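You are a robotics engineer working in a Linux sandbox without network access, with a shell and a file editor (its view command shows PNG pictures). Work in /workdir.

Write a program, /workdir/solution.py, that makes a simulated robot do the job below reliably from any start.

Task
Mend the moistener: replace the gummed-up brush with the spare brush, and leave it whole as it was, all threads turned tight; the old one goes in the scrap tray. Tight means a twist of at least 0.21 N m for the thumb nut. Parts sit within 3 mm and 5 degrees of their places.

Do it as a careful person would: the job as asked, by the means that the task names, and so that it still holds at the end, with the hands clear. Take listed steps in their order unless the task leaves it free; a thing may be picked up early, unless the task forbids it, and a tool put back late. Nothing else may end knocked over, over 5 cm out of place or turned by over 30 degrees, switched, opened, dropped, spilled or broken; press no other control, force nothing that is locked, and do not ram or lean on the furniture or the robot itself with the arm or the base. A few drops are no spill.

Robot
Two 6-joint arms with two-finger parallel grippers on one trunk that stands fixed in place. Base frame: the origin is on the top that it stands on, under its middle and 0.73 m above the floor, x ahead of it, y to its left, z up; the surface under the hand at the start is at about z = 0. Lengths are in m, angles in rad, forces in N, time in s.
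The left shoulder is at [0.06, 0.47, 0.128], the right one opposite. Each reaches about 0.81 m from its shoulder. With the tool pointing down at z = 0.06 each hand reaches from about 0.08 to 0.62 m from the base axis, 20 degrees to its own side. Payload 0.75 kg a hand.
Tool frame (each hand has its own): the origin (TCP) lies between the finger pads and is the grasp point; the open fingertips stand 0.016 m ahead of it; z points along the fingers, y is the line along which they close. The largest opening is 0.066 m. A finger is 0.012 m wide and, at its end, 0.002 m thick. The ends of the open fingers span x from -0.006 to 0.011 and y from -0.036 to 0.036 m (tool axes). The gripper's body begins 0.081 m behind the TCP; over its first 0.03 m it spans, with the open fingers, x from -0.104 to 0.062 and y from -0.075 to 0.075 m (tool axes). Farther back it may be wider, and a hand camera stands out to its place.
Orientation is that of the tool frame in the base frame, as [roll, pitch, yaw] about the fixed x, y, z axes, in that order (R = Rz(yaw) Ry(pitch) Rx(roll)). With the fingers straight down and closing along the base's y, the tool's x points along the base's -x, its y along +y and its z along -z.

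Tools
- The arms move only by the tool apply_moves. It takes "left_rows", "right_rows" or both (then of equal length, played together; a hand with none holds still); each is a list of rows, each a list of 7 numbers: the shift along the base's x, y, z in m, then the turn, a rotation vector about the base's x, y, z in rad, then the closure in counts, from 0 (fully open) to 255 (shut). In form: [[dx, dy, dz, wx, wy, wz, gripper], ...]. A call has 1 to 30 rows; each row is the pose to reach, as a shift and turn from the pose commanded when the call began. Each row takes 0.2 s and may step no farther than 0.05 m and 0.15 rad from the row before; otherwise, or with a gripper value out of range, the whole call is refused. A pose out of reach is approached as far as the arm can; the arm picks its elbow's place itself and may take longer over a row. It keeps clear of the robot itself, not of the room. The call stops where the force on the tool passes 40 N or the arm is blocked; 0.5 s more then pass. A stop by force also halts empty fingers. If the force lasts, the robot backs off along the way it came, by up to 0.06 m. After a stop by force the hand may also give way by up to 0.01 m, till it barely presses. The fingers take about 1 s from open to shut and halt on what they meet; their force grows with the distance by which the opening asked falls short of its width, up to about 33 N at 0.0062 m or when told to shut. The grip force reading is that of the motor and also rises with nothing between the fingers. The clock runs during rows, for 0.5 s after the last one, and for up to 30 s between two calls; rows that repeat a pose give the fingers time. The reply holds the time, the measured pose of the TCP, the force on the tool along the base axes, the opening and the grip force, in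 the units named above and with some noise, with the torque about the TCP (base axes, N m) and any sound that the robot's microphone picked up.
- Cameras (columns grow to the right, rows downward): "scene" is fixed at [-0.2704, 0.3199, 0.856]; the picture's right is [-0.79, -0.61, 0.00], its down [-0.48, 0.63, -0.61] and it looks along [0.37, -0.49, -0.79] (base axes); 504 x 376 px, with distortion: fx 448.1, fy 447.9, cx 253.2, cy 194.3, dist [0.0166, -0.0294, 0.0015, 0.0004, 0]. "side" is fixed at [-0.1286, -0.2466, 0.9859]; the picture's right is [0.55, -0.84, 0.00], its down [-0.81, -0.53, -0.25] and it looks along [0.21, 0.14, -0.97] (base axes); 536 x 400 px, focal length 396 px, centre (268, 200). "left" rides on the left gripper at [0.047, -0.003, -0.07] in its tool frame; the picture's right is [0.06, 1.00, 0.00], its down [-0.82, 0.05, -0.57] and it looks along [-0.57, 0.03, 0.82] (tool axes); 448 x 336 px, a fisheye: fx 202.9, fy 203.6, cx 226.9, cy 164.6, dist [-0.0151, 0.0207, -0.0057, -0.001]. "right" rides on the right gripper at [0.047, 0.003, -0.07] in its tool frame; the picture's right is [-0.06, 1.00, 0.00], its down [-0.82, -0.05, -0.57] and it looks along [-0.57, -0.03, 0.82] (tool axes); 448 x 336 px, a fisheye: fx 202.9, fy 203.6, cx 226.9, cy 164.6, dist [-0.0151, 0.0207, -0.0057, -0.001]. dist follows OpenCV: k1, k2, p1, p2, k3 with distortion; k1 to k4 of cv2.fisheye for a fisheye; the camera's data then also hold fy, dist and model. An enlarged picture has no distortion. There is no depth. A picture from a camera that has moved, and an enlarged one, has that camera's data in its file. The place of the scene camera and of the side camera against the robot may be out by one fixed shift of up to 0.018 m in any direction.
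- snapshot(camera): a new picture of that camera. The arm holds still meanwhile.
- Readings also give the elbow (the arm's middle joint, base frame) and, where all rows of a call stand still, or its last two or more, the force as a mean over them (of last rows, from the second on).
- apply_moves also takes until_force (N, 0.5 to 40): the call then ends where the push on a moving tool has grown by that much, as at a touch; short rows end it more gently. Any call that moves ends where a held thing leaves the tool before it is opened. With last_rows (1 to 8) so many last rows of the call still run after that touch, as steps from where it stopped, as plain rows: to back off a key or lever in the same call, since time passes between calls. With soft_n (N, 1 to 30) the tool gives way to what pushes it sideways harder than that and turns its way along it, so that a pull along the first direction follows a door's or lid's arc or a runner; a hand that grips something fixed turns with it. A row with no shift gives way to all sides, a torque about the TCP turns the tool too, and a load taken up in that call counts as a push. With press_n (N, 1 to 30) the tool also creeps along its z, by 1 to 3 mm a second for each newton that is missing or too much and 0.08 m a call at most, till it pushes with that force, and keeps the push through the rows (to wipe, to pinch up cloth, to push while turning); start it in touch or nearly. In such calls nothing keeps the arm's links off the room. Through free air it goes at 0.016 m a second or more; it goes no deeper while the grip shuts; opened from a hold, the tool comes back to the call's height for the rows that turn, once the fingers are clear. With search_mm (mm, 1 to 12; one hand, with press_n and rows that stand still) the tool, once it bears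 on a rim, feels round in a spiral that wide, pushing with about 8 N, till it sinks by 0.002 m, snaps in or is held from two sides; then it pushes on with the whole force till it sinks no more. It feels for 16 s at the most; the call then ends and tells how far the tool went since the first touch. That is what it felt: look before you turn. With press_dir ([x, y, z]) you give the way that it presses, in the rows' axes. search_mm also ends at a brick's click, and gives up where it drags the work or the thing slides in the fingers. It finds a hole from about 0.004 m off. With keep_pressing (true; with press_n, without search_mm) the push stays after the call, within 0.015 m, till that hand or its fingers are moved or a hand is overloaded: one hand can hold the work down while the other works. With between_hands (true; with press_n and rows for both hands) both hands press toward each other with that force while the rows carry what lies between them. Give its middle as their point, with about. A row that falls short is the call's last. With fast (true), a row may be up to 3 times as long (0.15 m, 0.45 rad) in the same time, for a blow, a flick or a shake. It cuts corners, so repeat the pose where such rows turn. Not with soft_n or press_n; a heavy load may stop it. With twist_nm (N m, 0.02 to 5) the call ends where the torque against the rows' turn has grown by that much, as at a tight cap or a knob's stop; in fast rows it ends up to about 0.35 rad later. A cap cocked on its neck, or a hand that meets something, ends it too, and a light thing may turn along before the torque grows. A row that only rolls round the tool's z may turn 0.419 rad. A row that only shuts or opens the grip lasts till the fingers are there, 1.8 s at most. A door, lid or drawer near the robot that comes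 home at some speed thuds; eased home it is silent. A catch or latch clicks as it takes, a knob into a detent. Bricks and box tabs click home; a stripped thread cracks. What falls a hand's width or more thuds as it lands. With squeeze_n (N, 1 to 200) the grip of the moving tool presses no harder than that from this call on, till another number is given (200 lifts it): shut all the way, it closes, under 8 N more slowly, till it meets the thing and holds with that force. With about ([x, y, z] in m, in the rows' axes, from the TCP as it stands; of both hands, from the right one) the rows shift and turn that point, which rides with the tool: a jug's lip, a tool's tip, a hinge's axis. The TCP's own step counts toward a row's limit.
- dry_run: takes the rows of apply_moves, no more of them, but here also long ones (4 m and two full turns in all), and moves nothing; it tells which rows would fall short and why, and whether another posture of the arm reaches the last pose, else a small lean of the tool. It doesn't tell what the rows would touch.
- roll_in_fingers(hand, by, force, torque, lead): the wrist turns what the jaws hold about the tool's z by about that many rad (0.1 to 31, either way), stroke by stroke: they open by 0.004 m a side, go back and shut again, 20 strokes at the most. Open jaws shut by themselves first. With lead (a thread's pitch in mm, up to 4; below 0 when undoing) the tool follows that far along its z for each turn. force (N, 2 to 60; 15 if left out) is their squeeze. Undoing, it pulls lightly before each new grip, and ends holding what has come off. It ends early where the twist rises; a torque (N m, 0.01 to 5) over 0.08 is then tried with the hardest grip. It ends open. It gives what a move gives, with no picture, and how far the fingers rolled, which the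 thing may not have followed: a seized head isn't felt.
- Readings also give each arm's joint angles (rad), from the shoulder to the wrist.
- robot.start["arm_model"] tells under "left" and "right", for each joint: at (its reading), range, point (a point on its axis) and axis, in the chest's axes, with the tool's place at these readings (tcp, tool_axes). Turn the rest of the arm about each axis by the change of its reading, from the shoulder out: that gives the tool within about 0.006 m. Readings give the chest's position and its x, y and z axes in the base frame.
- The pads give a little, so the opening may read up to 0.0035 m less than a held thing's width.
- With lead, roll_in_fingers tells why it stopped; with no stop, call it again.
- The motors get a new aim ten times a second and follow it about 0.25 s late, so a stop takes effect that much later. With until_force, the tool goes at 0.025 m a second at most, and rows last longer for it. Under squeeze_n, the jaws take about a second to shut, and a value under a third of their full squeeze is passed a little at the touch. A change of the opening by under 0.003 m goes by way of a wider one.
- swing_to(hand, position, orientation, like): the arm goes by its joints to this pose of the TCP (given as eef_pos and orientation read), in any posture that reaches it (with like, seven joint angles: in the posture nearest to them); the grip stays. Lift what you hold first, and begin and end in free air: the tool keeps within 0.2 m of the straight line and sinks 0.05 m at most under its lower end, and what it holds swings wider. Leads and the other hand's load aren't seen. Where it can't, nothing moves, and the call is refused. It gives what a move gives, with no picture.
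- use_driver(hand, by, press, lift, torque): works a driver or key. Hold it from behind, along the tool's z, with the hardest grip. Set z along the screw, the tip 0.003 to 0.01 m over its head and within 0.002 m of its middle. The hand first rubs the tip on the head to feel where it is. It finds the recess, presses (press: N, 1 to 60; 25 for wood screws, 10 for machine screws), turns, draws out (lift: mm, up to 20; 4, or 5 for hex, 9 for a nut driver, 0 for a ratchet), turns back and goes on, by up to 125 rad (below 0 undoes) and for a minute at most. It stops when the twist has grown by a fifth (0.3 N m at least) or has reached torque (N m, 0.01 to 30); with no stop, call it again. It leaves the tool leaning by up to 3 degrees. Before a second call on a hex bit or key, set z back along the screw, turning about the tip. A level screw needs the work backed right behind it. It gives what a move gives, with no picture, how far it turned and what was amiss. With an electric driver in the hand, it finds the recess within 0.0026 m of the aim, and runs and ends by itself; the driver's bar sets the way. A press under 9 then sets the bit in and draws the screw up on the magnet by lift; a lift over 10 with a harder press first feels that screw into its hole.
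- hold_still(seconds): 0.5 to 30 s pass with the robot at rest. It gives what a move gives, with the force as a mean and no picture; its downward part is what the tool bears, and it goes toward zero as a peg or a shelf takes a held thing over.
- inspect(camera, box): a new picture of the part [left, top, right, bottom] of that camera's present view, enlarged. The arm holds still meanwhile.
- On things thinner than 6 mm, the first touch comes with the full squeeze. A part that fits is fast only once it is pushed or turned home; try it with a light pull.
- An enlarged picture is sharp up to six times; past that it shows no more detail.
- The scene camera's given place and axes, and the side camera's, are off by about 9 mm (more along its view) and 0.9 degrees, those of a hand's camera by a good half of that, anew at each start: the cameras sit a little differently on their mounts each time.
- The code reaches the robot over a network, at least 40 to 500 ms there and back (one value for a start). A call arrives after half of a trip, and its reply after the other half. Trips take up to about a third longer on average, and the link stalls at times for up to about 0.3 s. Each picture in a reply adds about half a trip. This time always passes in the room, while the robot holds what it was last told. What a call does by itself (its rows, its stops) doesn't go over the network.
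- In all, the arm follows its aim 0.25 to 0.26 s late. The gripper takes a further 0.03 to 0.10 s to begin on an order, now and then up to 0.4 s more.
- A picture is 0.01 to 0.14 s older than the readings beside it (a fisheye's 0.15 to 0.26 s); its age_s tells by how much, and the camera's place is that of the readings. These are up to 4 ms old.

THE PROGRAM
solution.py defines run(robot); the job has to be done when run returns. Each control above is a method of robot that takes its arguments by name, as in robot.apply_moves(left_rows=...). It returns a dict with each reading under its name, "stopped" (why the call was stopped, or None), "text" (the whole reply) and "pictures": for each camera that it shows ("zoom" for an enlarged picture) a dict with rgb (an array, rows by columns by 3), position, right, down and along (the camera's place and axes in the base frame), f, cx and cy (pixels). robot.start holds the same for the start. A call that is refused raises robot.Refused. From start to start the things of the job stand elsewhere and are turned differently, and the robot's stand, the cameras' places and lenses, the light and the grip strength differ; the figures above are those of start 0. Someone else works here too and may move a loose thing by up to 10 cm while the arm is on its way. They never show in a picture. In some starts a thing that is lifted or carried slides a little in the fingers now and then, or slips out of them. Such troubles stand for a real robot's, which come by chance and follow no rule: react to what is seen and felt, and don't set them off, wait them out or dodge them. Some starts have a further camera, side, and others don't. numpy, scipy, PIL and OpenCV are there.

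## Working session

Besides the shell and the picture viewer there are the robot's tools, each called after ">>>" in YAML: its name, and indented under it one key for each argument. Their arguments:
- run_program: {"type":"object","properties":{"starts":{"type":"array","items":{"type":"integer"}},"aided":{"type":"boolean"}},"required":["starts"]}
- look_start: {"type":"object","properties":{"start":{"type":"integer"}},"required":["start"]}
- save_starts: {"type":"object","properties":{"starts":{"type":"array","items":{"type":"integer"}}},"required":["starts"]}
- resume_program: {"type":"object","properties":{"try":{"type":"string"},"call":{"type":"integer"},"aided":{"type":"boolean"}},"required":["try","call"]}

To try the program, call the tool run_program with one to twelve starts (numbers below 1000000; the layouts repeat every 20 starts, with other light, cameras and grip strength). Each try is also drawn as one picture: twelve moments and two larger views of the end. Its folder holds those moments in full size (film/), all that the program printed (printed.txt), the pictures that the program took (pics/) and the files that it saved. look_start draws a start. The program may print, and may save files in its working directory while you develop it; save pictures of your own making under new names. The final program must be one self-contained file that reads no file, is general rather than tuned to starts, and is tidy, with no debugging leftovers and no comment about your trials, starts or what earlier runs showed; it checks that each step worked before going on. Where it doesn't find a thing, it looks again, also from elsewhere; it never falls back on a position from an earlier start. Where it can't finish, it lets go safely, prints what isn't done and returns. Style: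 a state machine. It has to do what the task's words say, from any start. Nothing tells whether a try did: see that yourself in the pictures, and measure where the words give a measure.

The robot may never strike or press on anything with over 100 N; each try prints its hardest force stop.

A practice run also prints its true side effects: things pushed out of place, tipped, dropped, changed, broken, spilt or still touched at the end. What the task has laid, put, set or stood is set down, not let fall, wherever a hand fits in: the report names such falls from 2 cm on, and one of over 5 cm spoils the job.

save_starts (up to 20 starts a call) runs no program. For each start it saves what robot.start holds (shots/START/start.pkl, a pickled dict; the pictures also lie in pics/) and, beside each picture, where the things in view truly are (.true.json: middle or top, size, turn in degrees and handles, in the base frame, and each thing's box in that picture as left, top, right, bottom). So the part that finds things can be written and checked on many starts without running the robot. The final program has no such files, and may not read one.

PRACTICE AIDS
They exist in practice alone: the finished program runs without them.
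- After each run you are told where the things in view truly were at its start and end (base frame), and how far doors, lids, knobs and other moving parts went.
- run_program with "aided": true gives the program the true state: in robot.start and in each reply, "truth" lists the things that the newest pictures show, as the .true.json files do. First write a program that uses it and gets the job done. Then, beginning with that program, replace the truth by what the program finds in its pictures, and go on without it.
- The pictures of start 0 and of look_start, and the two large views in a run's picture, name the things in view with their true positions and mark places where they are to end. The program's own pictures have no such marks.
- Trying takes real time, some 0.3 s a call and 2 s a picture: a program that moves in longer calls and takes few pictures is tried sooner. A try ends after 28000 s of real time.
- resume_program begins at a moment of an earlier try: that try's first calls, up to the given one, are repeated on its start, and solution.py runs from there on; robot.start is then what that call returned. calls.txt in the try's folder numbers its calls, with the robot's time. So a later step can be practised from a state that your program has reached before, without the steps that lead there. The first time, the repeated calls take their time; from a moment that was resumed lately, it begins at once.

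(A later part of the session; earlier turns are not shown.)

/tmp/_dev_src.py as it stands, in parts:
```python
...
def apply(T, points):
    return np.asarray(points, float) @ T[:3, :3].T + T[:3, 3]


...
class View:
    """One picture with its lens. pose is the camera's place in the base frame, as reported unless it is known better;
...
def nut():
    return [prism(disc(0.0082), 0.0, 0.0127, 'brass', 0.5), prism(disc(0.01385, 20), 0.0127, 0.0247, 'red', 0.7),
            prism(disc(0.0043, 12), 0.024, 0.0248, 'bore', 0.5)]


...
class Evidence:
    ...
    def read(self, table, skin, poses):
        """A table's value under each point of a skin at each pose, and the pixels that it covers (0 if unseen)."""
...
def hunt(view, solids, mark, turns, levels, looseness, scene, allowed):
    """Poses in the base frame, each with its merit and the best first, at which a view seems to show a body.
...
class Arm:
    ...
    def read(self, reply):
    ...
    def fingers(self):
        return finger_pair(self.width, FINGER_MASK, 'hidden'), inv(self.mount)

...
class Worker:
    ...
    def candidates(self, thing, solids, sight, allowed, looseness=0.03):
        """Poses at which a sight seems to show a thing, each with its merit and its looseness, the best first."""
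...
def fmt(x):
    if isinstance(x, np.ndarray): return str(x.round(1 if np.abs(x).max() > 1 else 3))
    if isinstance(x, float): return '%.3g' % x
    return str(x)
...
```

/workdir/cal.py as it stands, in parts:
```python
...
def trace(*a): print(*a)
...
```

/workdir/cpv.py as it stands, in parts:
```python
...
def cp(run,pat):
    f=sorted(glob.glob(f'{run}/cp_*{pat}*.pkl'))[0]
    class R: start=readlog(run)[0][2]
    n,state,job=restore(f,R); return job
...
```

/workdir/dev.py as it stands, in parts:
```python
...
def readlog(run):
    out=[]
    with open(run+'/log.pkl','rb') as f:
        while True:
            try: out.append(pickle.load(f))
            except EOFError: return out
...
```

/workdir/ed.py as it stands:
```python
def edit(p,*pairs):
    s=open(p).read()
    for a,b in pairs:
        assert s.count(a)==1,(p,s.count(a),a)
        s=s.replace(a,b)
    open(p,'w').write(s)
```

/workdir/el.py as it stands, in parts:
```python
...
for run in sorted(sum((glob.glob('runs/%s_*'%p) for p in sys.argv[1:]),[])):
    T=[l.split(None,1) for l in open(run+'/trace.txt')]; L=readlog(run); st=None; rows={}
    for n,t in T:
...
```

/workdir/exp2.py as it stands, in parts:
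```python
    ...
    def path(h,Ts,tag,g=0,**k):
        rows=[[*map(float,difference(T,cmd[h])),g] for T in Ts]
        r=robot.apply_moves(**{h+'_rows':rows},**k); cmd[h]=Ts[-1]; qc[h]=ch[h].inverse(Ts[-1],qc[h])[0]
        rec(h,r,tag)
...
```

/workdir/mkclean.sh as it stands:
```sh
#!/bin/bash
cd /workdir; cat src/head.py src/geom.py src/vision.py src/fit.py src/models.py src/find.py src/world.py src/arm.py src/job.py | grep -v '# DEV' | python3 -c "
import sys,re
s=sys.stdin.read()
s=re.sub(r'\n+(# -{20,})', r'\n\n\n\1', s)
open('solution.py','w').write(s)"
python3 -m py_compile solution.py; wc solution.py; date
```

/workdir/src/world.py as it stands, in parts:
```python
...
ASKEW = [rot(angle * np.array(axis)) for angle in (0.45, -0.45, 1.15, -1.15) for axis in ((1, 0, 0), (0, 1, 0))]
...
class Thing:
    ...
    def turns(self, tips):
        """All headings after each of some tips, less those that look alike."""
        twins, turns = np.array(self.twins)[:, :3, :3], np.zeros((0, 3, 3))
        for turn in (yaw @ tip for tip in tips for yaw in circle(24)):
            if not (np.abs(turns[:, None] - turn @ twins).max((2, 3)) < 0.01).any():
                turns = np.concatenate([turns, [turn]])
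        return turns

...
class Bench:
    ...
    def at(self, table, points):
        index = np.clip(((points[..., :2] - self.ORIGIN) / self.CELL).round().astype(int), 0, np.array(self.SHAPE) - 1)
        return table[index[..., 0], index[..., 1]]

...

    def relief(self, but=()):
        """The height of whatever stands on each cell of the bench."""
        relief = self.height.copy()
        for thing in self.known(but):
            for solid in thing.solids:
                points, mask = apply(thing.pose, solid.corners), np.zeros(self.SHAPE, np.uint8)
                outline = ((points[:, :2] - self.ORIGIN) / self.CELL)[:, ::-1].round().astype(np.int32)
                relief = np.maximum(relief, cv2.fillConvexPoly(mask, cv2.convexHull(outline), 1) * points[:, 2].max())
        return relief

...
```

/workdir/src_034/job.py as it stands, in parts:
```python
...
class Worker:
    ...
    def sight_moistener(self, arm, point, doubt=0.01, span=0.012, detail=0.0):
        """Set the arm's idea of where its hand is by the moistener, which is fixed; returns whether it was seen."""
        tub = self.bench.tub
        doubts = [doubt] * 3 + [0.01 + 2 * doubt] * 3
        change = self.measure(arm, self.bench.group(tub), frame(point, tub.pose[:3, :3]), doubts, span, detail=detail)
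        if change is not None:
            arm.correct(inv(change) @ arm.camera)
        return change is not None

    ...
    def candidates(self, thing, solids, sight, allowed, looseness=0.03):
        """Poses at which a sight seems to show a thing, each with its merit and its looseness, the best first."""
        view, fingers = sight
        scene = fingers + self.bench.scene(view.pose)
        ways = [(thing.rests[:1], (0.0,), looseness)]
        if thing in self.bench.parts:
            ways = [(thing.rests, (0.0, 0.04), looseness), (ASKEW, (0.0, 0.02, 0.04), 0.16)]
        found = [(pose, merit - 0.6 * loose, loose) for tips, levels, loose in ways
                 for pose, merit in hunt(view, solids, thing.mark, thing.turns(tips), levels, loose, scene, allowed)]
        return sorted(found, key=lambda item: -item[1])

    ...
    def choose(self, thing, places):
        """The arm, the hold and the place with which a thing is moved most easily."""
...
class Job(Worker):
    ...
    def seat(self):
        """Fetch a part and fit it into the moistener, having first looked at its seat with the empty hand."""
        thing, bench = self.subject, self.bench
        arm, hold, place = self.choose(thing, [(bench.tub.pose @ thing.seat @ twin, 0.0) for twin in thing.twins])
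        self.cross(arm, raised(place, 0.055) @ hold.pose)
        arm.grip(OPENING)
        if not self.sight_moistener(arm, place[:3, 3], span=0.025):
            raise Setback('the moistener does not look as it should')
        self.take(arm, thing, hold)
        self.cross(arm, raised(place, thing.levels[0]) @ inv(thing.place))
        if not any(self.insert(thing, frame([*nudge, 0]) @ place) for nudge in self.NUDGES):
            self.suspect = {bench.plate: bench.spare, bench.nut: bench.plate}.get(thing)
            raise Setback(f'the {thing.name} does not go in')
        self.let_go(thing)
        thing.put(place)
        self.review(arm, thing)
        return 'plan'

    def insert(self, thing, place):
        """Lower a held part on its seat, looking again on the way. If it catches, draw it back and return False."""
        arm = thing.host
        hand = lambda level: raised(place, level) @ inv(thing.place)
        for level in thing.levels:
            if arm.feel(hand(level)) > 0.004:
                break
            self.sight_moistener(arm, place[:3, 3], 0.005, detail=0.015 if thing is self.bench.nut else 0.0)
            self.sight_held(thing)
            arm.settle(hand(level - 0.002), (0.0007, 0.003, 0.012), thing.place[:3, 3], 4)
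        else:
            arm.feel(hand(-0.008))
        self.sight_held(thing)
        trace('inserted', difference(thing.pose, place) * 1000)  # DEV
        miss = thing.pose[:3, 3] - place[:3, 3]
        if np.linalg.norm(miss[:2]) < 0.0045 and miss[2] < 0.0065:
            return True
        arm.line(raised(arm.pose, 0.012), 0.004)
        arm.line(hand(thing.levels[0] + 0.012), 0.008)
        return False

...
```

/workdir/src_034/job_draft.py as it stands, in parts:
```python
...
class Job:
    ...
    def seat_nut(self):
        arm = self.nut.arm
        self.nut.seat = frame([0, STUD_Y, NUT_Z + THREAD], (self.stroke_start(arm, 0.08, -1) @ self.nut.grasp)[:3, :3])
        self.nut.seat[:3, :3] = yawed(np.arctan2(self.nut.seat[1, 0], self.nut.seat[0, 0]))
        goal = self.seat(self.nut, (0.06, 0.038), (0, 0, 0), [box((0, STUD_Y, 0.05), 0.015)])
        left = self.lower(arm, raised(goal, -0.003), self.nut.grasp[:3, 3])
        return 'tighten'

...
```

```bash
cd /workdir && cp src_034/world.py src/world.py && python3 - <<'E'
from ed import edit
edit('src/world.py',
("""    def relief(self, but=()):
""","""    def screened(self, eye, place):
        \"\"\"Whether a line of sight runs into a bulky thing, so that what it shows is only printed there.\"\"\"
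        line = np.linspace(eye, place, 60)
        return (self.at(self.nearness, line[line[:, 2] < 0.15]) > 0.06).any()

    def relief(self, but=()):
"""))
edit('src/job.py',
("""        ways = [(thing.rests[:1], (0.0,), looseness)]
        if thing in self.bench.parts:
            ways = [(thing.rests, (0.0, 0.04), looseness), (ASKEW, (0.0, 0.02, 0.04), 0.16)]
        found = [(pose, merit - 0.6 * loose, loose) for tips, levels, loose in ways
                 for pose, merit in hunt(view, solids, thing.mark, thing.turns(tips), levels, loose, scene, allowed)]
""","""        ways, likely = [(thing.rests[:1], (0.0,), looseness)], allowed
        if thing in self.bench.parts:
            ways = [(thing.rests, (0.0, 0.04), looseness), (ASKEW, (0.0, 0.02, 0.04), 0.16)]
            likely = lambda place: allowed(place) and not self.bench.screened(view.pose[:3, 3], place)
        found = [(pose, merit - 0.6 * loose, loose) for tips, levels, loose in ways
                 for pose, merit in hunt(view, solids, thing.mark, thing.turns(tips), levels, loose, scene, likely)]
"""),
("""        \"\"\"Set the arm's idea of where its hand is by the moistener, which is fixed; returns whether it was seen.\"\"\"
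        tub = self.bench.tub
        doubts = [doubt] * 3 + [0.01 + 2 * doubt] * 3
""","""        \"\"\"Set the arm's idea of where its hand is by the moistener, which is fixed; returns whether it was seen.
        A close look at a detail shows too little to say much about how the hand is turned.\"\"\"
        tub = self.bench.tub
        doubts = [doubt] * 3 + [0.008 if detail else 0.01 + 2 * doubt] * 3
"""),
("""        arm, hold, place = self.choose(thing, [(bench.tub.pose @ thing.seat @ twin, 0.0) for twin in thing.twins])
""","""        square = [twin for twin in thing.twins if abs(twin[0, 0] * twin[0, 1]) < 0.01]     # askew, edges run together
        arm, hold, place = self.choose(thing, [(bench.tub.pose @ thing.seat @ twin, 0.0) for twin in square])
"""))
E
cat > t22.py <<'E'
from cpv import *
from cal import Fake
import dev, multiprocessing as mp
class Stop(BaseException): pass
def one(f):
    run=os.path.dirname(f); out=[]
    dev.trace=lambda *a:out.append(' '.join(fmt(x) for x in a[2:]))
    job=cp(run,os.path.basename(f)[3:7])
    def take(*a): raise Stop()
    job.cross=take
    try: job.seat()
    except Stop: pass
    except Exception as e: out.append(repr(e))
    old=[l for l in open(run+'/trace.txt') if l.startswith(str(int(os.path.basename(f)[3:7]))+' chose')]
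    return run[-12:],os.path.basename(f)[3:7],out,old[0].strip()[20:] if old else ''
fs=sorted(glob.glob('runs/034_*/cp_*seat_nut.pkl')+glob.glob('runs/028_*/cp_*seat_nut.pkl')+glob.glob('runs/030_*/cp_*seat_nut.pkl'))
with mp.Pool(2) as P:
    for r in P.imap(one,fs): print(r[0],r[1],r[2][0],'  was ',r[3],flush=True)
E
export OMP_NUM_THREADS=1 OPENBLAS_NUM_THREADS=1; time python3 t22.py
```

```text
/028_start40 0362 right 0 0.0261 [ 0.186 -0.128  0.05 ] 1.59 0   was  right 0 0.0149 [ 0.186 -0.128  0.05 ] 1.06 0
/028_start40 0381 right 0 0.0253 [ 0.186 -0.128  0.05 ] 1.59 0   was  right 0 0.0149 [ 0.186 -0.128  0.05 ] 1.33 0
/028_start43 0401 right 0 0.026 [ 0.24  -0.085  0.05 ] 1.59 0   was  right 0 0.0156 [ 0.24  -0.085  0.05 ] 1.33 0
/028_start44 0349 right 0 0.0333 [ 0.292 -0.182  0.05 ] 1.56 0   was  right 0 0.00977 [ 0.292 -0.182  0.05 ] 0.777 0
/028_start46 0371 right 0 0.16 [ 0.231 -0.091  0.05 ] -3.14 0   was  right 0 0.16 [ 0.231 -0.091  0.05 ] -3.14 0
/028_start52 0525 right 0 0.0246 [ 0.239 -0.019  0.05 ] 1.57 0   was  right 0 0.0142 [ 0.239 -0.019  0.05 ] 1.31 0
/028_start52 0547 right 1 0.503 [ 0.239 -0.019  0.05 ] 1.57 0   was  right 1 0.489 [ 0.239 -0.019  0.05 ] 1.31 0
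/028_start55 0454 right 0 0.145 [ 0.245 -0.025  0.05 ] -3.14 0   was  right 0 0.145 [ 0.245 -0.025  0.05 ] -3.14 0
/028_start57 0366 right 0 0.0284 [ 0.283 -0.078  0.05 ] 1.58 0   was  right 0 0.011 [ 0.283 -0.078  0.05 ] 1.06 0
/028_start57 0449 right 2 0.474 [ 0.283 -0.078  0.05 ] 1.58 0   was  right 2 0.465 [ 0.283 -0.078  0.05 ] 1.32 0
/028_start58 0369 right 0 0.205 [ 0.24  -0.022  0.05 ] 3.14 0   was  right 0 0.205 [ 0.24  -0.022  0.05 ] 3.14 0
/028_start61 0796 right 0 0.0243 [ 0.283 -0.124  0.05 ] 1.51 0   was  right 0 0.00353 [ 0.283 -0.124  0.05 ] 0.99 0
/028_start62 0546 right 0 0.0198 [ 0.246 -0.022  0.05 ] 1.56 0   was  right 0 0.00638 [ 0.246 -0.022  0.05 ] 1.04 0
/028_start65 0364 right 0 0.0363 [ 0.234 -0.037  0.05 ] 1.59 0   was  right 0 0.021 [ 0.234 -0.037  0.05 ] 1.06 0
/028_start65 0388 right 0 0.238 [ 0.234 -0.037  0.05 ] 1.59 0   was  right 0 0.223 [ 0.234 -0.037  0.05 ] 1.06 0
/028_start68 0450 right 0 0.034 [ 0.294 -0.134  0.05 ] 1.59 0   was  right 0 0.034 [ 0.294 -0.134  0.05 ] 1.59 0
030_start101 0464 right 0 0.0271 [ 0.291 -0.121  0.05 ] 1.57 0   was  right 0 0.00634 [ 0.291 -0.121  0.05 ] 1.05 0
030_start102 0449 right 0 0.0261 [ 0.245 -0.02   0.05 ] 1.57 0   was  right 0 0.0126 [ 0.245 -0.02   0.05 ] 1.05 0
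030_start103 0372 right 0 0.0248 [ 0.24  -0.075  0.05 ] 1.58 0   was  right 0 0.0248 [ 0.24  -0.075  0.05 ] 1.58 0
030_start104 0370 right 0 0.0301 [ 0.302 -0.181  0.05 ] 1.57 0   was  right 0 0.00678 [ 0.302 -0.181  0.05 ] 0.785 0
030_start105 0554 right 0 0.0378 [ 0.24  -0.041  0.05 ] 1.57 0   was  right 0 0.0231 [ 0.24  -0.041  0.05 ] 1.04 0
030_start107 0446 right 0 0.0289 [ 0.287 -0.079  0.05 ] 1.58 0   was  right 0 0.00814 [ 0.287 -0.079  0.05 ] 1.06 0
034_start112 0574 right 0 0.0202 [ 0.239 -0.022  0.05 ] 1.57 0   was  right 0 0.00981 [ 0.239 -0.022  0.05 ] 1.31 0
034_start112 0753 right 0 0.0201 [ 0.239 -0.022  0.05 ] 1.57 0   was  right 0 0.00974 [ 0.239 -0.022  0.05 ] 1.31 0
034_start113 0474 right 0 0.026 [ 0.243 -0.129  0.05 ] 1.58 0   was  right 0 0.0102 [ 0.243 -0.129  0.05 ] 1.06 0
034_start114 0370 right 0 0.212 [ 0.291 -0.069  0.05 ] 3.14 0   was  right 0 0.212 [ 0.291 -0.069  0.05 ] 3.14 0
034_start114 0395 right 2 0.602 [ 0.291 -0.069  0.05 ] 3.14 0   was  right 2 0.592 [ 0.291 -0.069  0.05 ] 2.88 0
034_start114 0582 left 1 0.92 [ 0.291 -0.069  0.05 ] -1.57 0   was  left 1 0.834 [ 0.291 -0.069  0.05 ] -1.31 0
034_start114 0604 left 3 1.39 [ 0.291 -0.069  0.05 ] 1.57 0   was  left 2 0.925 [ 0.291 -0.069  0.05 ] 2.61 0
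034_start115 0454 right 0 0.206 [ 0.244 -0.025  0.05 ] 3.14 0   was  right 0 0.181 [ 0.244 -0.025  0.05 ] -2.88 1.49e-08
034_start116 0365 right 0 0.0338 [ 0.292 -0.081  0.05 ] 1.58 0   was  right 0 0.013 [ 0.292 -0.081  0.05 ] 1.05 0
034_start117 0370 right 0 0.151 [ 0.289 -0.075  0.05 ] 1.55 0   was  right 0 0.132 [ 0.289 -0.075  0.05 ] 1.03 0
034_start118 0383 right 0 0.209 [ 0.241 -0.024  0.05 ] 3.13 0   was  right 0 0.209 [ 0.241 -0.024  0.05 ] 3.13 0
034_start119 0489 right 0 0.0229 [ 0.294 -0.069  0.05 ] 1.57 0   was  right 0 0.00231 [ 0.294 -0.069  0.05 ] 1.04 0
034_start120 0384 right 0 0.0302 [ 0.175 -0.129  0.05 ] 1.54 0   was  right 0 0.0198 [ 0.175 -0.129  0.05 ] 1.27 0
034_start120 0438 right 0 0.0319 [ 0.175 -0.129  0.05 ] 1.54 0   was  right 0 0.0215 [ 0.175 -0.129  0.05 ] 1.27 0
034_start121 0491 right 0 0.0298 [ 0.29  -0.121  0.05 ] 1.57 0   was  right 0 0.00896 [ 0.29  -0.121  0.05 ] 1.05 0
034_start121 0511 right 0 0.176 [ 0.29  -0.121  0.05 ] 1.57 0   was  right 0 0.155 [ 0.29  -0.121  0.05 ] 1.05 0
034_start121 0824 left 3 1.16 [ 0.29  -0.121  0.05 ] 1.57 0   was  left 3 1.16 [ 0.29  -0.121  0.05 ] 1.57 0
034_start121 0859 left 3 2.59 [ 0.29  -0.121  0.05 ] 1.57 0   was  left 3 2.59 [ 0.29  -0.121  0.05 ] 1.57 0
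034_start121 0884 left 3 5.96 [ 0.29  -0.121  0.05 ] 1.57 0   was  left 2 4.72 [ 0.29  -0.121  0.05 ] 1.83 0
034_start121 1266 right 0 0.432 [ 0.29  -0.121  0.05 ] 1.57 0   was   right 0 0.412 [ 0.29  -0.121  0.05 ] 1.05 0
034_start122 0455 right 0 0.0222 [ 0.242 -0.02   0.05 ] 1.56 0   was  right 0 0.00948 [ 0.242 -0.02   0.05 ] 1.04 0
034_start124 0396 right 0 0.0343 [ 0.295 -0.182  0.05 ] 1.58 0   was  right 0 0.00997 [ 0.295 -0.182  0.05 ] 0.793 0
034_start124 0600 right 0 0.0361 [ 0.295 -0.182  0.05 ] 1.58 0   was  right 0 0.0119 [ 0.295 -0.182  0.05 ] 0.793 0
real	2m14.392s
user	4m24.152s
sys	0m0.293s
```

```bash
cd /workdir && python3 - <<'E'
import glob,re,numpy as np,collections
D=collections.defaultdict(list)
for f in sorted(glob.glob('runs/02[5-9]_*/trace.txt')+glob.glob('runs/03*/trace.txt')):
    L=open(f).read().split('\n'); st=None
    for i,l in enumerate(L):
        if '==' in l: st=l.split()[2]
        if ' inserted ' in l:
            v=[float(x) for x in re.findall(r'-?\d+\.?\d*',l.split('inserted')[1])]
            nxt=next((x for x in L[i+1:] if '==' in x or 'inserted' in x),'')
            D[st].append((v[2],np.hypot(v[0],v[1]),'retry' if 'inserted' in nxt else nxt.split()[2] if nxt else '',f[5:17]))
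for k,v in D.items():
    print(k)
    by=collections.defaultdict(list)
    for z,xy,n,f in v: by[n].append((z,xy))
    for n,a in by.items(): print('  ',n,len(a),'z',sorted(round(z,1) for z,_ in a),'xy max %.1f'%max(x for _,x in a))
E
cat > t23.py <<'E'
from cpv import *
import dev
def pictures(run):
    L=readlog(run)
    files=sorted((f for f in glob.glob(run+'/pics/*.png') if not os.path.basename(f).startswith('000')),key=lambda f:int(os.path.basename(f).split('_')[0]))
    return L,dict(zip([i for i,(nm,k,r) in enumerate(L) if nm in('snapshot','inspect')],files))
for f in sorted(glob.glob('runs/034_*/cp_*search_nut.pkl'))[:14]:
    run=os.path.dirname(f); n=int(os.path.basename(f)[3:7]); job=cp(run,'%04d'%n); L,F=pictures(run)
    i=next(i for i in range(n+1,len(L)) if L[i][0]=='snapshot'); c=L[i][1]['camera']
    arm=[a for a in job.arms if a.name==c][0]; arm.read([r for _,_,r in L[:i] if c+'_orientation' in r][-1])
    p=L[i][2]['pictures'][c]; p['rgb']=np.array(Image.open(F[i]).convert('RGB')); nut=job.bench.nut
    found=job.candidates(nut,nut.solids,(View(p,arm.camera),[arm.fingers()]),lambda place:-0.05<place[0]<0.6 and abs(place[1])<0.62)
    t=[t['centre'] for t in L[i][2]['truth'] if t['name']=='thumb nut']
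    print(run[-3:],i,t,[(round(float(m),2),apply(q,nut.middle).round(3).tolist()) for q,m,_ in found[:1]],flush=True)
E
python3 t23.py
```

```text
seat_spare
   seat_plate 30 z [-1.8, -1.7, -1.7, -1.4, -1.2, -1.1, -1.0, -0.7, -0.7, -0.5, -0.5, -0.4, -0.4, -0.4, -0.4, -0.3, -0.3, -0.3, -0.3, -0.3, -0.2, -0.1, -0.1, 0.0, 0.1, 0.1, 0.3, 0.6, 0.8, 1.3] xy max 2.1
   retry 16 z [14.7, 15.2, 16.4, 17.1, 17.6, 17.7, 18.1, 18.6, 19.1, 19.3, 19.7, 19.8, 19.8, 20.0, 20.1, 20.2] xy max 3.2
seat_plate
   seat_nut 30 z [-0.7, -0.7, -0.5, -0.5, -0.5, -0.3, -0.2, -0.1, -0.1, 0.1, 0.1, 0.1, 0.5, 0.5, 0.6, 0.7, 0.8, 0.8, 0.9, 1.0, 1.0, 1.1, 1.2, 1.3, 1.5, 1.5, 1.6, 1.7, 2.3, 2.3] xy max 1.7
   retry 8 z [7.2, 7.4, 8.2, 9.8, 10.8, 11.4, 11.5, 12.7] xy max 2.1
   park_plate 3 z [-2.9, 0.7, 1.6] xy max 1.8
seat_nut
   tighten_nut 30 z [-3.2, -3.2, -3.1, -3.1, -3.0, -2.9, -2.9, -2.8, -2.8, -2.7, -2.6, -2.6, -2.3, -2.2, -2.1, -2.1, -2.0, -2.0, -1.9, -1.9, -1.8, -1.8, -1.7, -1.5, -1.5, -1.3, -1.2, -1.2, 0.2, 5.2] xy max 2.5
   retry 17 z [7.0, 7.1, 7.2, 7.2, 7.4, 7.4, 7.5, 7.8, 8.7, 9.0, 9.7, 9.8, 10.1, 10.5, 10.7, 10.9, 12.1] xy max 3.1
   search_nut 2 z [4.3, 6.1] xy max 3.0
112 613 [[0.413, -0.157, 0.014]] [(0.86, [0.412, -0.156, 0.011])]
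112 666 [[0.282, -0.114, 0.014]] [(0.79, [0.282, -0.109, -0.008])]
112 688 [[0.202, -0.12, 0.013]] [(0.63, [0.187, -0.12, -0.009])]
112 705 [[0.202, -0.12, 0.013]] [(0.6, [0.199, -0.118, -0.009])]
113 129 [[0.236, -0.318, 0.013]] [(0.68, [0.247, -0.336, -0.012])]
113 183 [[0.182, -0.272, 0.014]] [(0.84, [0.188, -0.275, 0.003])]
114 391 [[0.18, -0.016, 0.013]] [(0.82, [0.182, -0.01, 0.004])]
114 437 [[0.117, 0.048, 0.014]] [(0.89, [0.102, 0.064, -0.013])]
114 456 [[0.117, 0.048, 0.014]] [(0.74, [0.122, 0.06, 0.009])]
114 478 [[0.117, 0.048, 0.014]] [(0.77, [0.123, 0.061, 0.003])]
114 529 [[0.183, 0.098, 0.014]] [(0.62, [0.188, 0.11, 0.006])]
114 599 [[0.158, 0.175, 0.013]] [(0.74, [0.166, 0.187, -0.012])]
117 130 [[0.142, -0.061, 0.013]] [(0.57, [0.137, -0.057, -0.011])]
120 421 [[0.236, -0.218, 0.013]] [(0.68, [0.226, -0.231, -0.005])]
```

```bash
cd /workdir && python3 - <<'E'
from ed import edit
edit('src/job.py',("miss[2] < 0.0065","miss[2] < 0.004"))
E
./mkclean.sh && awk 'length>120' solution.py | wc -l && python3 smoke.py runs/028_start43 66 | tail -3; grep -n "trace(\|DEV\|pickle\|open(" solution.py; cp solution.py solution_035.py; cp -r src src_035
```

```text
 1841 11487 95994 solution.py
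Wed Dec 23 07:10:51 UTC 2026
0
ok to 67
1063:        return self.trace([moved(start, step * (k + 1) / count) for k in range(count)], **options)
1077:    def trace(self, poses, **options):
1258:        stopped = stopped or arm.trace(route[1:])['stopped']
```

>>> run_program:
  starts: [204,200,201,202,203,205,206,207,208,209]

```text
start 204: the program ran to its end; ended at 927 s after 555 calls; force stops 0; side effects: none; picture: runs/035_start204/film.png
truly, at the start (base frame, m): clean brush middle [0.258, -0.1, 0.044], turned -90.0 degrees; spare brush middle [0.192, -0.26, 0.042], turned -59.0 degrees; clean brush middle [0.322, -0.1, 0.044], turned -90.0 degrees; keeper plate middle [0.29, -0.1, 0.056], turned -90.0 degrees; thumb nut middle [0.29, -0.176, 0.055], turned -90.0 degrees; gummed-up brush middle [0.29, -0.1, 0.044], turned -90.0 degrees; wet scrap top [0.28, 0.14, 0.004], turned -90.0 degrees; scrap tray middle [0.28, 0.14, 0.02], turned -90.0 degrees; brush stand middle [0.192, -0.26, 0.01], turned -59.0 degrees; leaflet middle [0.615, 0.005, 0.133], turned -81.0 degrees
truly, at the end (base frame, m): clean brush middle [0.258, -0.1, 0.044], turned -90.0 degrees; spare brush middle [0.29, -0.1, 0.044], turned -90.0 degrees; clean brush middle [0.322, -0.1, 0.044], turned -90.0 degrees; keeper plate middle [0.29, -0.1, 0.056], turned -90.0 degrees; thumb nut middle [0.29, -0.176, 0.055], turned -38.0 degrees; gummed-up brush middle [0.281, 0.142, 0.04], turned -90.0 degrees; wet scrap top [0.28, 0.14, 0.004], turned -90.0 degrees; brush stand middle [0.192, -0.26, 0.01], turned -59.0 degrees; scrap tray middle [0.28, 0.14, 0.02], turned -90.0 degrees
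The moistener is mended.

start 200: the program ran to its end; ended at 729 s after 514 calls; force stops 0; side effects: none; picture: runs/035_start200/film.png
truly, at the start (base frame, m): clean brush middle [0.158, -0.05, 0.044], turned -90.0 degrees; spare brush middle [0.062, -0.277, 0.042], turned -77.0 degrees; clean brush middle [0.222, -0.05, 0.044], turned -90.0 degrees; keeper plate middle [0.19, -0.05, 0.056], turned -90.0 degrees; thumb nut middle [0.19, -0.126, 0.055], turned -90.0 degrees; gummed-up brush middle [0.19, -0.05, 0.044], turned -90.0 degrees; wet scrap top [0.18, 0.19, 0.004], turned -90.0 degrees; leaflet middle [0.461, -0.028, 0.133], turned -70.0 degrees; scrap tray middle [0.18, 0.19, 0.02], turned -90.0 degrees; brush stand middle [0.062, -0.277, 0.01], turned -77.0 degrees
truly, at the end (base frame, m): clean brush middle [0.158, -0.05, 0.044], turned -90.0 degrees; spare brush middle [0.19, -0.05, 0.044], turned -90.0 degrees; clean brush middle [0.222, -0.05, 0.044], turned -90.0 degrees; keeper plate middle [0.19, -0.049, 0.056], turned -90.0 degrees; thumb nut middle [0.19, -0.126, 0.055], turned -41.0 degrees; gummed-up brush middle [0.181, 0.186, 0.04], turned -90.0 degrees; wet scrap top [0.18, 0.19, 0.004], turned -90.0 degrees; scrap tray middle [0.18, 0.19, 0.02], turned -90.0 degrees; brush stand middle [0.062, -0.277, 0.01], turned -77.0 degrees; leaflet middle [0.461, -0.028, 0.133], turned -70.0 degrees
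The moistener is mended.

start 201: the program ran to its end; ended at 681 s after 519 calls; force stops 0; side effects: none; picture: runs/035_start201/film.png
truly, at the start (base frame, m): clean brush middle [0.258, -0.05, 0.044], turned -90.0 degrees; spare brush middle [0.299, -0.267, 0.042], turned -61.0 degrees; clean brush middle [0.322, -0.05, 0.044], turned -90.0 degrees; keeper plate middle [0.29, -0.05, 0.056], turned -90.0 degrees; thumb nut middle [0.29, -0.126, 0.055], turned -90.0 degrees; gummed-up brush middle [0.29, -0.05, 0.044], turned -90.0 degrees; wet scrap top [0.28, 0.19, 0.004], turned -90.0 degrees; scrap tray middle [0.28, 0.19, 0.02], turned -90.0 degrees; brush stand middle [0.299, -0.267, 0.01], turned -61.0 degrees; leaflet middle [0.619, -0.145, 0.133], turned -77.0 degrees
truly, at the end (base frame, m): clean brush middle [0.258, -0.05, 0.044], turned -90.0 degrees; spare brush middle [0.29, -0.051, 0.044], turned -90.0 degrees; clean brush middle [0.322, -0.05, 0.044], turned -90.0 degrees; keeper plate middle [0.291, -0.05, 0.056], turned -90.0 degrees; thumb nut middle [0.29, -0.126, 0.055], turned -75.0 degrees; gummed-up brush middle [0.28, 0.188, 0.04], turned -90.0 degrees; wet scrap top [0.28, 0.19, 0.004], turned -90.0 degrees; brush stand middle [0.299, -0.267, 0.01], turned -61.0 degrees; scrap tray middle [0.28, 0.19, 0.02], turned -90.0 degrees
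The moistener is mended.

start 202: the program ran to its end; ended at 748 s after 541 calls; force stops 0; side effects: none; picture: runs/035_start202/film.png
truly, at the start (base frame, m): clean brush middle [0.208, 0.05, 0.044], turned -90.0 degrees; spare brush middle [0.358, -0.159, 0.042], turned -76.0 degrees; clean brush middle [0.272, 0.05, 0.044], turned -90.0 degrees; keeper plate middle [0.24, 0.05, 0.056], turned -90.0 degrees; thumb nut middle [0.24, -0.026, 0.055], turned -90.0 degrees; gummed-up brush middle [0.24, 0.05, 0.044], turned -90.0 degrees; wet scrap top [0.23, 0.29, 0.004], turned -90.0 degrees; brush stand middle [0.358, -0.159, 0.01], turned -76.0 degrees; scrap tray middle [0.23, 0.29, 0.02], turned -90.0 degrees; leaflet middle [0.589, -0.022, 0.133], turned -80.0 degrees
truly, at the end (base frame, m): clean brush middle [0.208, 0.049, 0.044], turned -90.0 degrees; spare brush middle [0.24, 0.049, 0.044], turned -90.0 degrees; clean brush middle [0.272, 0.05, 0.044], turned -90.0 degrees; keeper plate middle [0.24, 0.049, 0.056], turned -90.0 degrees; thumb nut middle [0.24, -0.026, 0.055], turned -65.0 degrees; gummed-up brush middle [0.229, 0.287, 0.04], turned -90.0 degrees; wet scrap top [0.23, 0.29, 0.004], turned -90.0 degrees; scrap tray middle [0.23, 0.29, 0.02], turned -90.0 degrees; brush stand middle [0.358, -0.159, 0.01], turned -76.0 degrees
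Setback in seat: the fingers missed the thumb nut.
The moistener is mended.

start 203: the program ran to its end; ended at 925 s after 591 calls; force stops 0; side effects: none; picture: runs/035_start203/film.png
truly, at the start (base frame, m): clean brush middle [0.208, 0.0, 0.044], turned -90.0 degrees; spare brush middle [0.296, -0.219, 0.042], turned -89.0 degrees; clean brush middle [0.272, 0.0, 0.044], turned -90.0 degrees; keeper plate middle [0.24, 0.0, 0.056], turned -90.0 degrees; thumb nut middle [0.24, -0.076, 0.055], turned -90.0 degrees; gummed-up brush middle [0.24, 0.0, 0.044], turned -90.0 degrees; wet scrap top [0.23, 0.24, 0.004], turned -90.0 degrees; leaflet middle [0.485, -0.096, 0.133], turned -79.0 degrees; brush stand middle [0.296, -0.219, 0.01], turned -89.0 degrees; scrap tray middle [0.23, 0.24, 0.02], turned -90.0 degrees
truly, at the end (base frame, m): clean brush middle [0.208, 0.0, 0.044], turned -90.0 degrees; spare brush middle [0.24, 0.0, 0.044], turned -90.0 degrees; clean brush middle [0.272, 0.0, 0.044], turned -90.0 degrees; keeper plate middle [0.24, 0.0, 0.056], turned -90.0 degrees; thumb nut middle [0.24, -0.076, 0.055], turned -39.0 degrees; gummed-up brush middle [0.231, 0.236, 0.04], turned -90.0 degrees; wet scrap top [0.23, 0.24, 0.004], turned -90.0 degrees; scrap tray middle [0.23, 0.24, 0.02], turned -90.0 degrees; brush stand middle [0.296, -0.219, 0.01], turned -89.0 degrees; leaflet middle [0.485, -0.096, 0.133], turned -79.0 degrees
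Setback in seat: the thumb nut is not where it was.
Setback in seat: the thumb nut is not where it was.
The moistener is mended.

start 205: the program ran to its end; ended at 709 s after 519 calls; force stops 0; side effects: none; picture: runs/035_start205/film.png
truly, at the start (base frame, m): clean brush middle [0.208, 0.05, 0.044], turned -90.0 degrees; spare brush middle [0.203, -0.16, 0.042], turned -51.0 degrees; clean brush middle [0.272, 0.05, 0.044], turned -90.0 degrees; keeper plate middle [0.24, 0.05, 0.056], turned -90.0 degrees; thumb nut middle [0.24, -0.026, 0.055], turned -90.0 degrees; gummed-up brush middle [0.24, 0.05, 0.044], turned -90.0 degrees; wet scrap top [0.23, 0.29, 0.004], turned -90.0 degrees; scrap tray middle [0.23, 0.29, 0.02], turned -90.0 degrees; brush stand middle [0.203, -0.16, 0.01], turned -51.0 degrees; leaflet middle [0.534, 0.045, 0.133], turned -94.0 degrees
truly, at the end (base frame, m): clean brush middle [0.208, 0.05, 0.044], turned -90.0 degrees; spare brush middle [0.24, 0.049, 0.044], turned -90.0 degrees; clean brush middle [0.272, 0.05, 0.044], turned -90.0 degrees; keeper plate middle [0.241, 0.049, 0.056], turned -90.0 degrees; thumb nut middle [0.24, -0.026, 0.055], turned -94.0 degrees; gummed-up brush middle [0.23, 0.285, 0.04], turned -90.0 degrees; wet scrap top [0.23, 0.29, 0.004], turned -90.0 degrees; scrap tray middle [0.23, 0.29, 0.02], turned -90.0 degrees; brush stand middle [0.203, -0.16, 0.01], turned -51.0 degrees; torch middle [0.6, -0.5, 0.022], turned -78.0 degrees
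The moistener is mended.

start 206: the program ran to its end; ended at 732 s after 540 calls; force stops 0; side effects: none; picture: runs/035_start206/film.png
truly, at the start (base frame, m): clean brush middle [0.208, 0.0, 0.044], turned -90.0 degrees; spare brush middle [0.192, -0.208, 0.042], turned -106.0 degrees; clean brush middle [0.272, 0.0, 0.044], turned -90.0 degrees; keeper plate middle [0.24, 0.0, 0.056], turned -90.0 degrees; thumb nut middle [0.24, -0.076, 0.055], turned -90.0 degrees; gummed-up brush middle [0.24, 0.0, 0.044], turned -90.0 degrees; wet scrap top [0.23, 0.24, 0.004], turned -90.0 degrees; leaflet middle [0.435, -0.001, 0.133], turned -98.0 degrees; brush stand middle [0.192, -0.208, 0.01], turned -106.0 degrees; scrap tray middle [0.23, 0.24, 0.02], turned -90.0 degrees
truly, at the end (base frame, m): clean brush middle [0.208, 0.0, 0.044], turned -90.0 degrees; spare brush middle [0.24, -0.001, 0.044], turned -90.0 degrees; clean brush middle [0.272, 0.0, 0.044], turned -90.0 degrees; keeper plate middle [0.24, -0.001, 0.056], turned -90.0 degrees; thumb nut middle [0.24, -0.076, 0.055], turned 32.0 degrees; gummed-up brush middle [0.229, 0.238, 0.04], turned -90.0 degrees; wet scrap top [0.23, 0.24, 0.004], turned -90.0 degrees; scrap tray middle [0.23, 0.24, 0.02], turned -90.0 degrees; brush stand middle [0.192, -0.208, 0.01], turned -106.0 degrees; leaflet middle [0.435, -0.001, 0.133], turned -98.0 degrees
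Setback in seat: the fingers missed the keeper plate.
The moistener is mended.

start 207: the program ran to its end; ended at 737 s after 521 calls; force stops 0; side effects: none; picture: runs/035_start207/film.png
truly, at the start (base frame, m): clean brush middle [0.258, 0.0, 0.044], turned -90.0 degrees; spare brush middle [0.17, -0.204, 0.042], turned -73.0 degrees; clean brush middle [0.322, 0.0, 0.044], turned -90.0 degrees; keeper plate middle [0.29, 0.0, 0.056], turned -90.0 degrees; thumb nut middle [0.29, -0.076, 0.055], turned -90.0 degrees; gummed-up brush middle [0.29, 0.0, 0.044], turned -90.0 degrees; wet scrap top [0.28, 0.24, 0.004], turned -90.0 degrees; leaflet middle [0.529, 0.041, 0.133], turned -76.0 degrees; scrap tray middle [0.28, 0.24, 0.02], turned -90.0 degrees; brush stand middle [0.17, -0.204, 0.01], turned -73.0 degrees
truly, at the end (base frame, m): clean brush middle [0.258, 0.0, 0.044], turned -90.0 degrees; spare brush middle [0.29, -0.001, 0.044], turned -90.0 degrees; clean brush middle [0.322, 0.0, 0.044], turned -90.0 degrees; keeper plate middle [0.29, -0.001, 0.056], turned -90.0 degrees; thumb nut middle [0.29, -0.076, 0.055], turned -71.0 degrees; gummed-up brush middle [0.28, 0.239, 0.04], turned -90.0 degrees; wet scrap top [0.28, 0.24, 0.004], turned -90.0 degrees; scrap tray middle [0.28, 0.24, 0.02], turned -90.0 degrees; brush stand middle [0.169, -0.206, 0.01], turned -73.0 degrees
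The moistener is mended.

start 208: the program ran to its end; ended at 730 s after 548 calls; force stops 0; side effects: none; picture: runs/035_start208/film.png
truly, at the start (base frame, m): clean brush middle [0.258, -0.05, 0.044], turned -90.0 degrees; spare brush middle [0.143, -0.182, 0.042], turned -88.0 degrees; clean brush middle [0.322, -0.05, 0.044], turned -90.0 degrees; keeper plate middle [0.29, -0.05, 0.056], turned -90.0 degrees; thumb nut middle [0.29, -0.126, 0.055], turned -90.0 degrees; gummed-up brush middle [0.29, -0.05, 0.044], turned -90.0 degrees; wet scrap top [0.28, 0.19, 0.004], turned -90.0 degrees; leaflet middle [0.496, 0.064, 0.133], turned -85.0 degrees; scrap tray middle [0.28, 0.19, 0.02], turned -90.0 degrees; brush stand middle [0.143, -0.182, 0.01], turned -88.0 degrees
truly, at the end (base frame, m): clean brush middle [0.258, -0.05, 0.044], turned -90.0 degrees; spare brush middle [0.29, -0.05, 0.044], turned -90.0 degrees; clean brush middle [0.322, -0.05, 0.044], turned -90.0 degrees; keeper plate middle [0.29, -0.05, 0.056], turned -90.0 degrees; thumb nut middle [0.29, -0.126, 0.055], turned 19.0 degrees; gummed-up brush middle [0.281, 0.189, 0.04], turned -90.0 degrees; wet scrap top [0.28, 0.19, 0.004], turned -90.0 degrees; scrap tray middle [0.28, 0.19, 0.02], turned -90.0 degrees; brush stand middle [0.143, -0.183, 0.01], turned -88.0 degrees; leaflet middle [0.496, 0.064, 0.133], turned -85.0 degrees
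The moistener is mended.

start 209: the program ran to its end; ended at 885 s after 507 calls; force stops 0; side effects: none; picture: runs/035_start209/film.png
truly, at the start (base frame, m): clean brush middle [0.158, -0.1, 0.044], turned -90.0 degrees; spare brush middle [0.057, -0.248, 0.042], turned -121.0 degrees; clean brush middle [0.222, -0.1, 0.044], turned -90.0 degrees; keeper plate middle [0.19, -0.1, 0.056], turned -90.0 degrees; thumb nut middle [0.19, -0.176, 0.055], turned -90.0 degrees; gummed-up brush middle [0.19, -0.1, 0.044], turned -90.0 degrees; wet scrap top [0.18, 0.14, 0.004], turned -90.0 degrees; brush stand middle [0.057, -0.248, 0.01], turned -121.0 degrees; scrap tray middle [0.18, 0.14, 0.02], turned -90.0 degrees
truly, at the end (base frame, m): clean brush middle [0.158, -0.1, 0.044], turned -90.0 degrees; spare brush middle [0.19, -0.1, 0.044], turned -90.0 degrees; clean brush middle [0.222, -0.1, 0.044], turned -90.0 degrees; keeper plate middle [0.19, -0.1, 0.056], turned -90.0 degrees; thumb nut middle [0.19, -0.176, 0.055], turned -68.0 degrees; gummed-up brush middle [0.181, 0.137, 0.04], turned -90.0 degrees; wet scrap top [0.18, 0.14, 0.004], turned -90.0 degrees; brush stand middle [0.057, -0.248, 0.01], turned -121.0 degrees; scrap tray middle [0.18, 0.14, 0.02], turned -90.0 degrees; leaflet middle [0.466, -0.015, 0.133], turned -75.0 degrees
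The moistener is mended.
```

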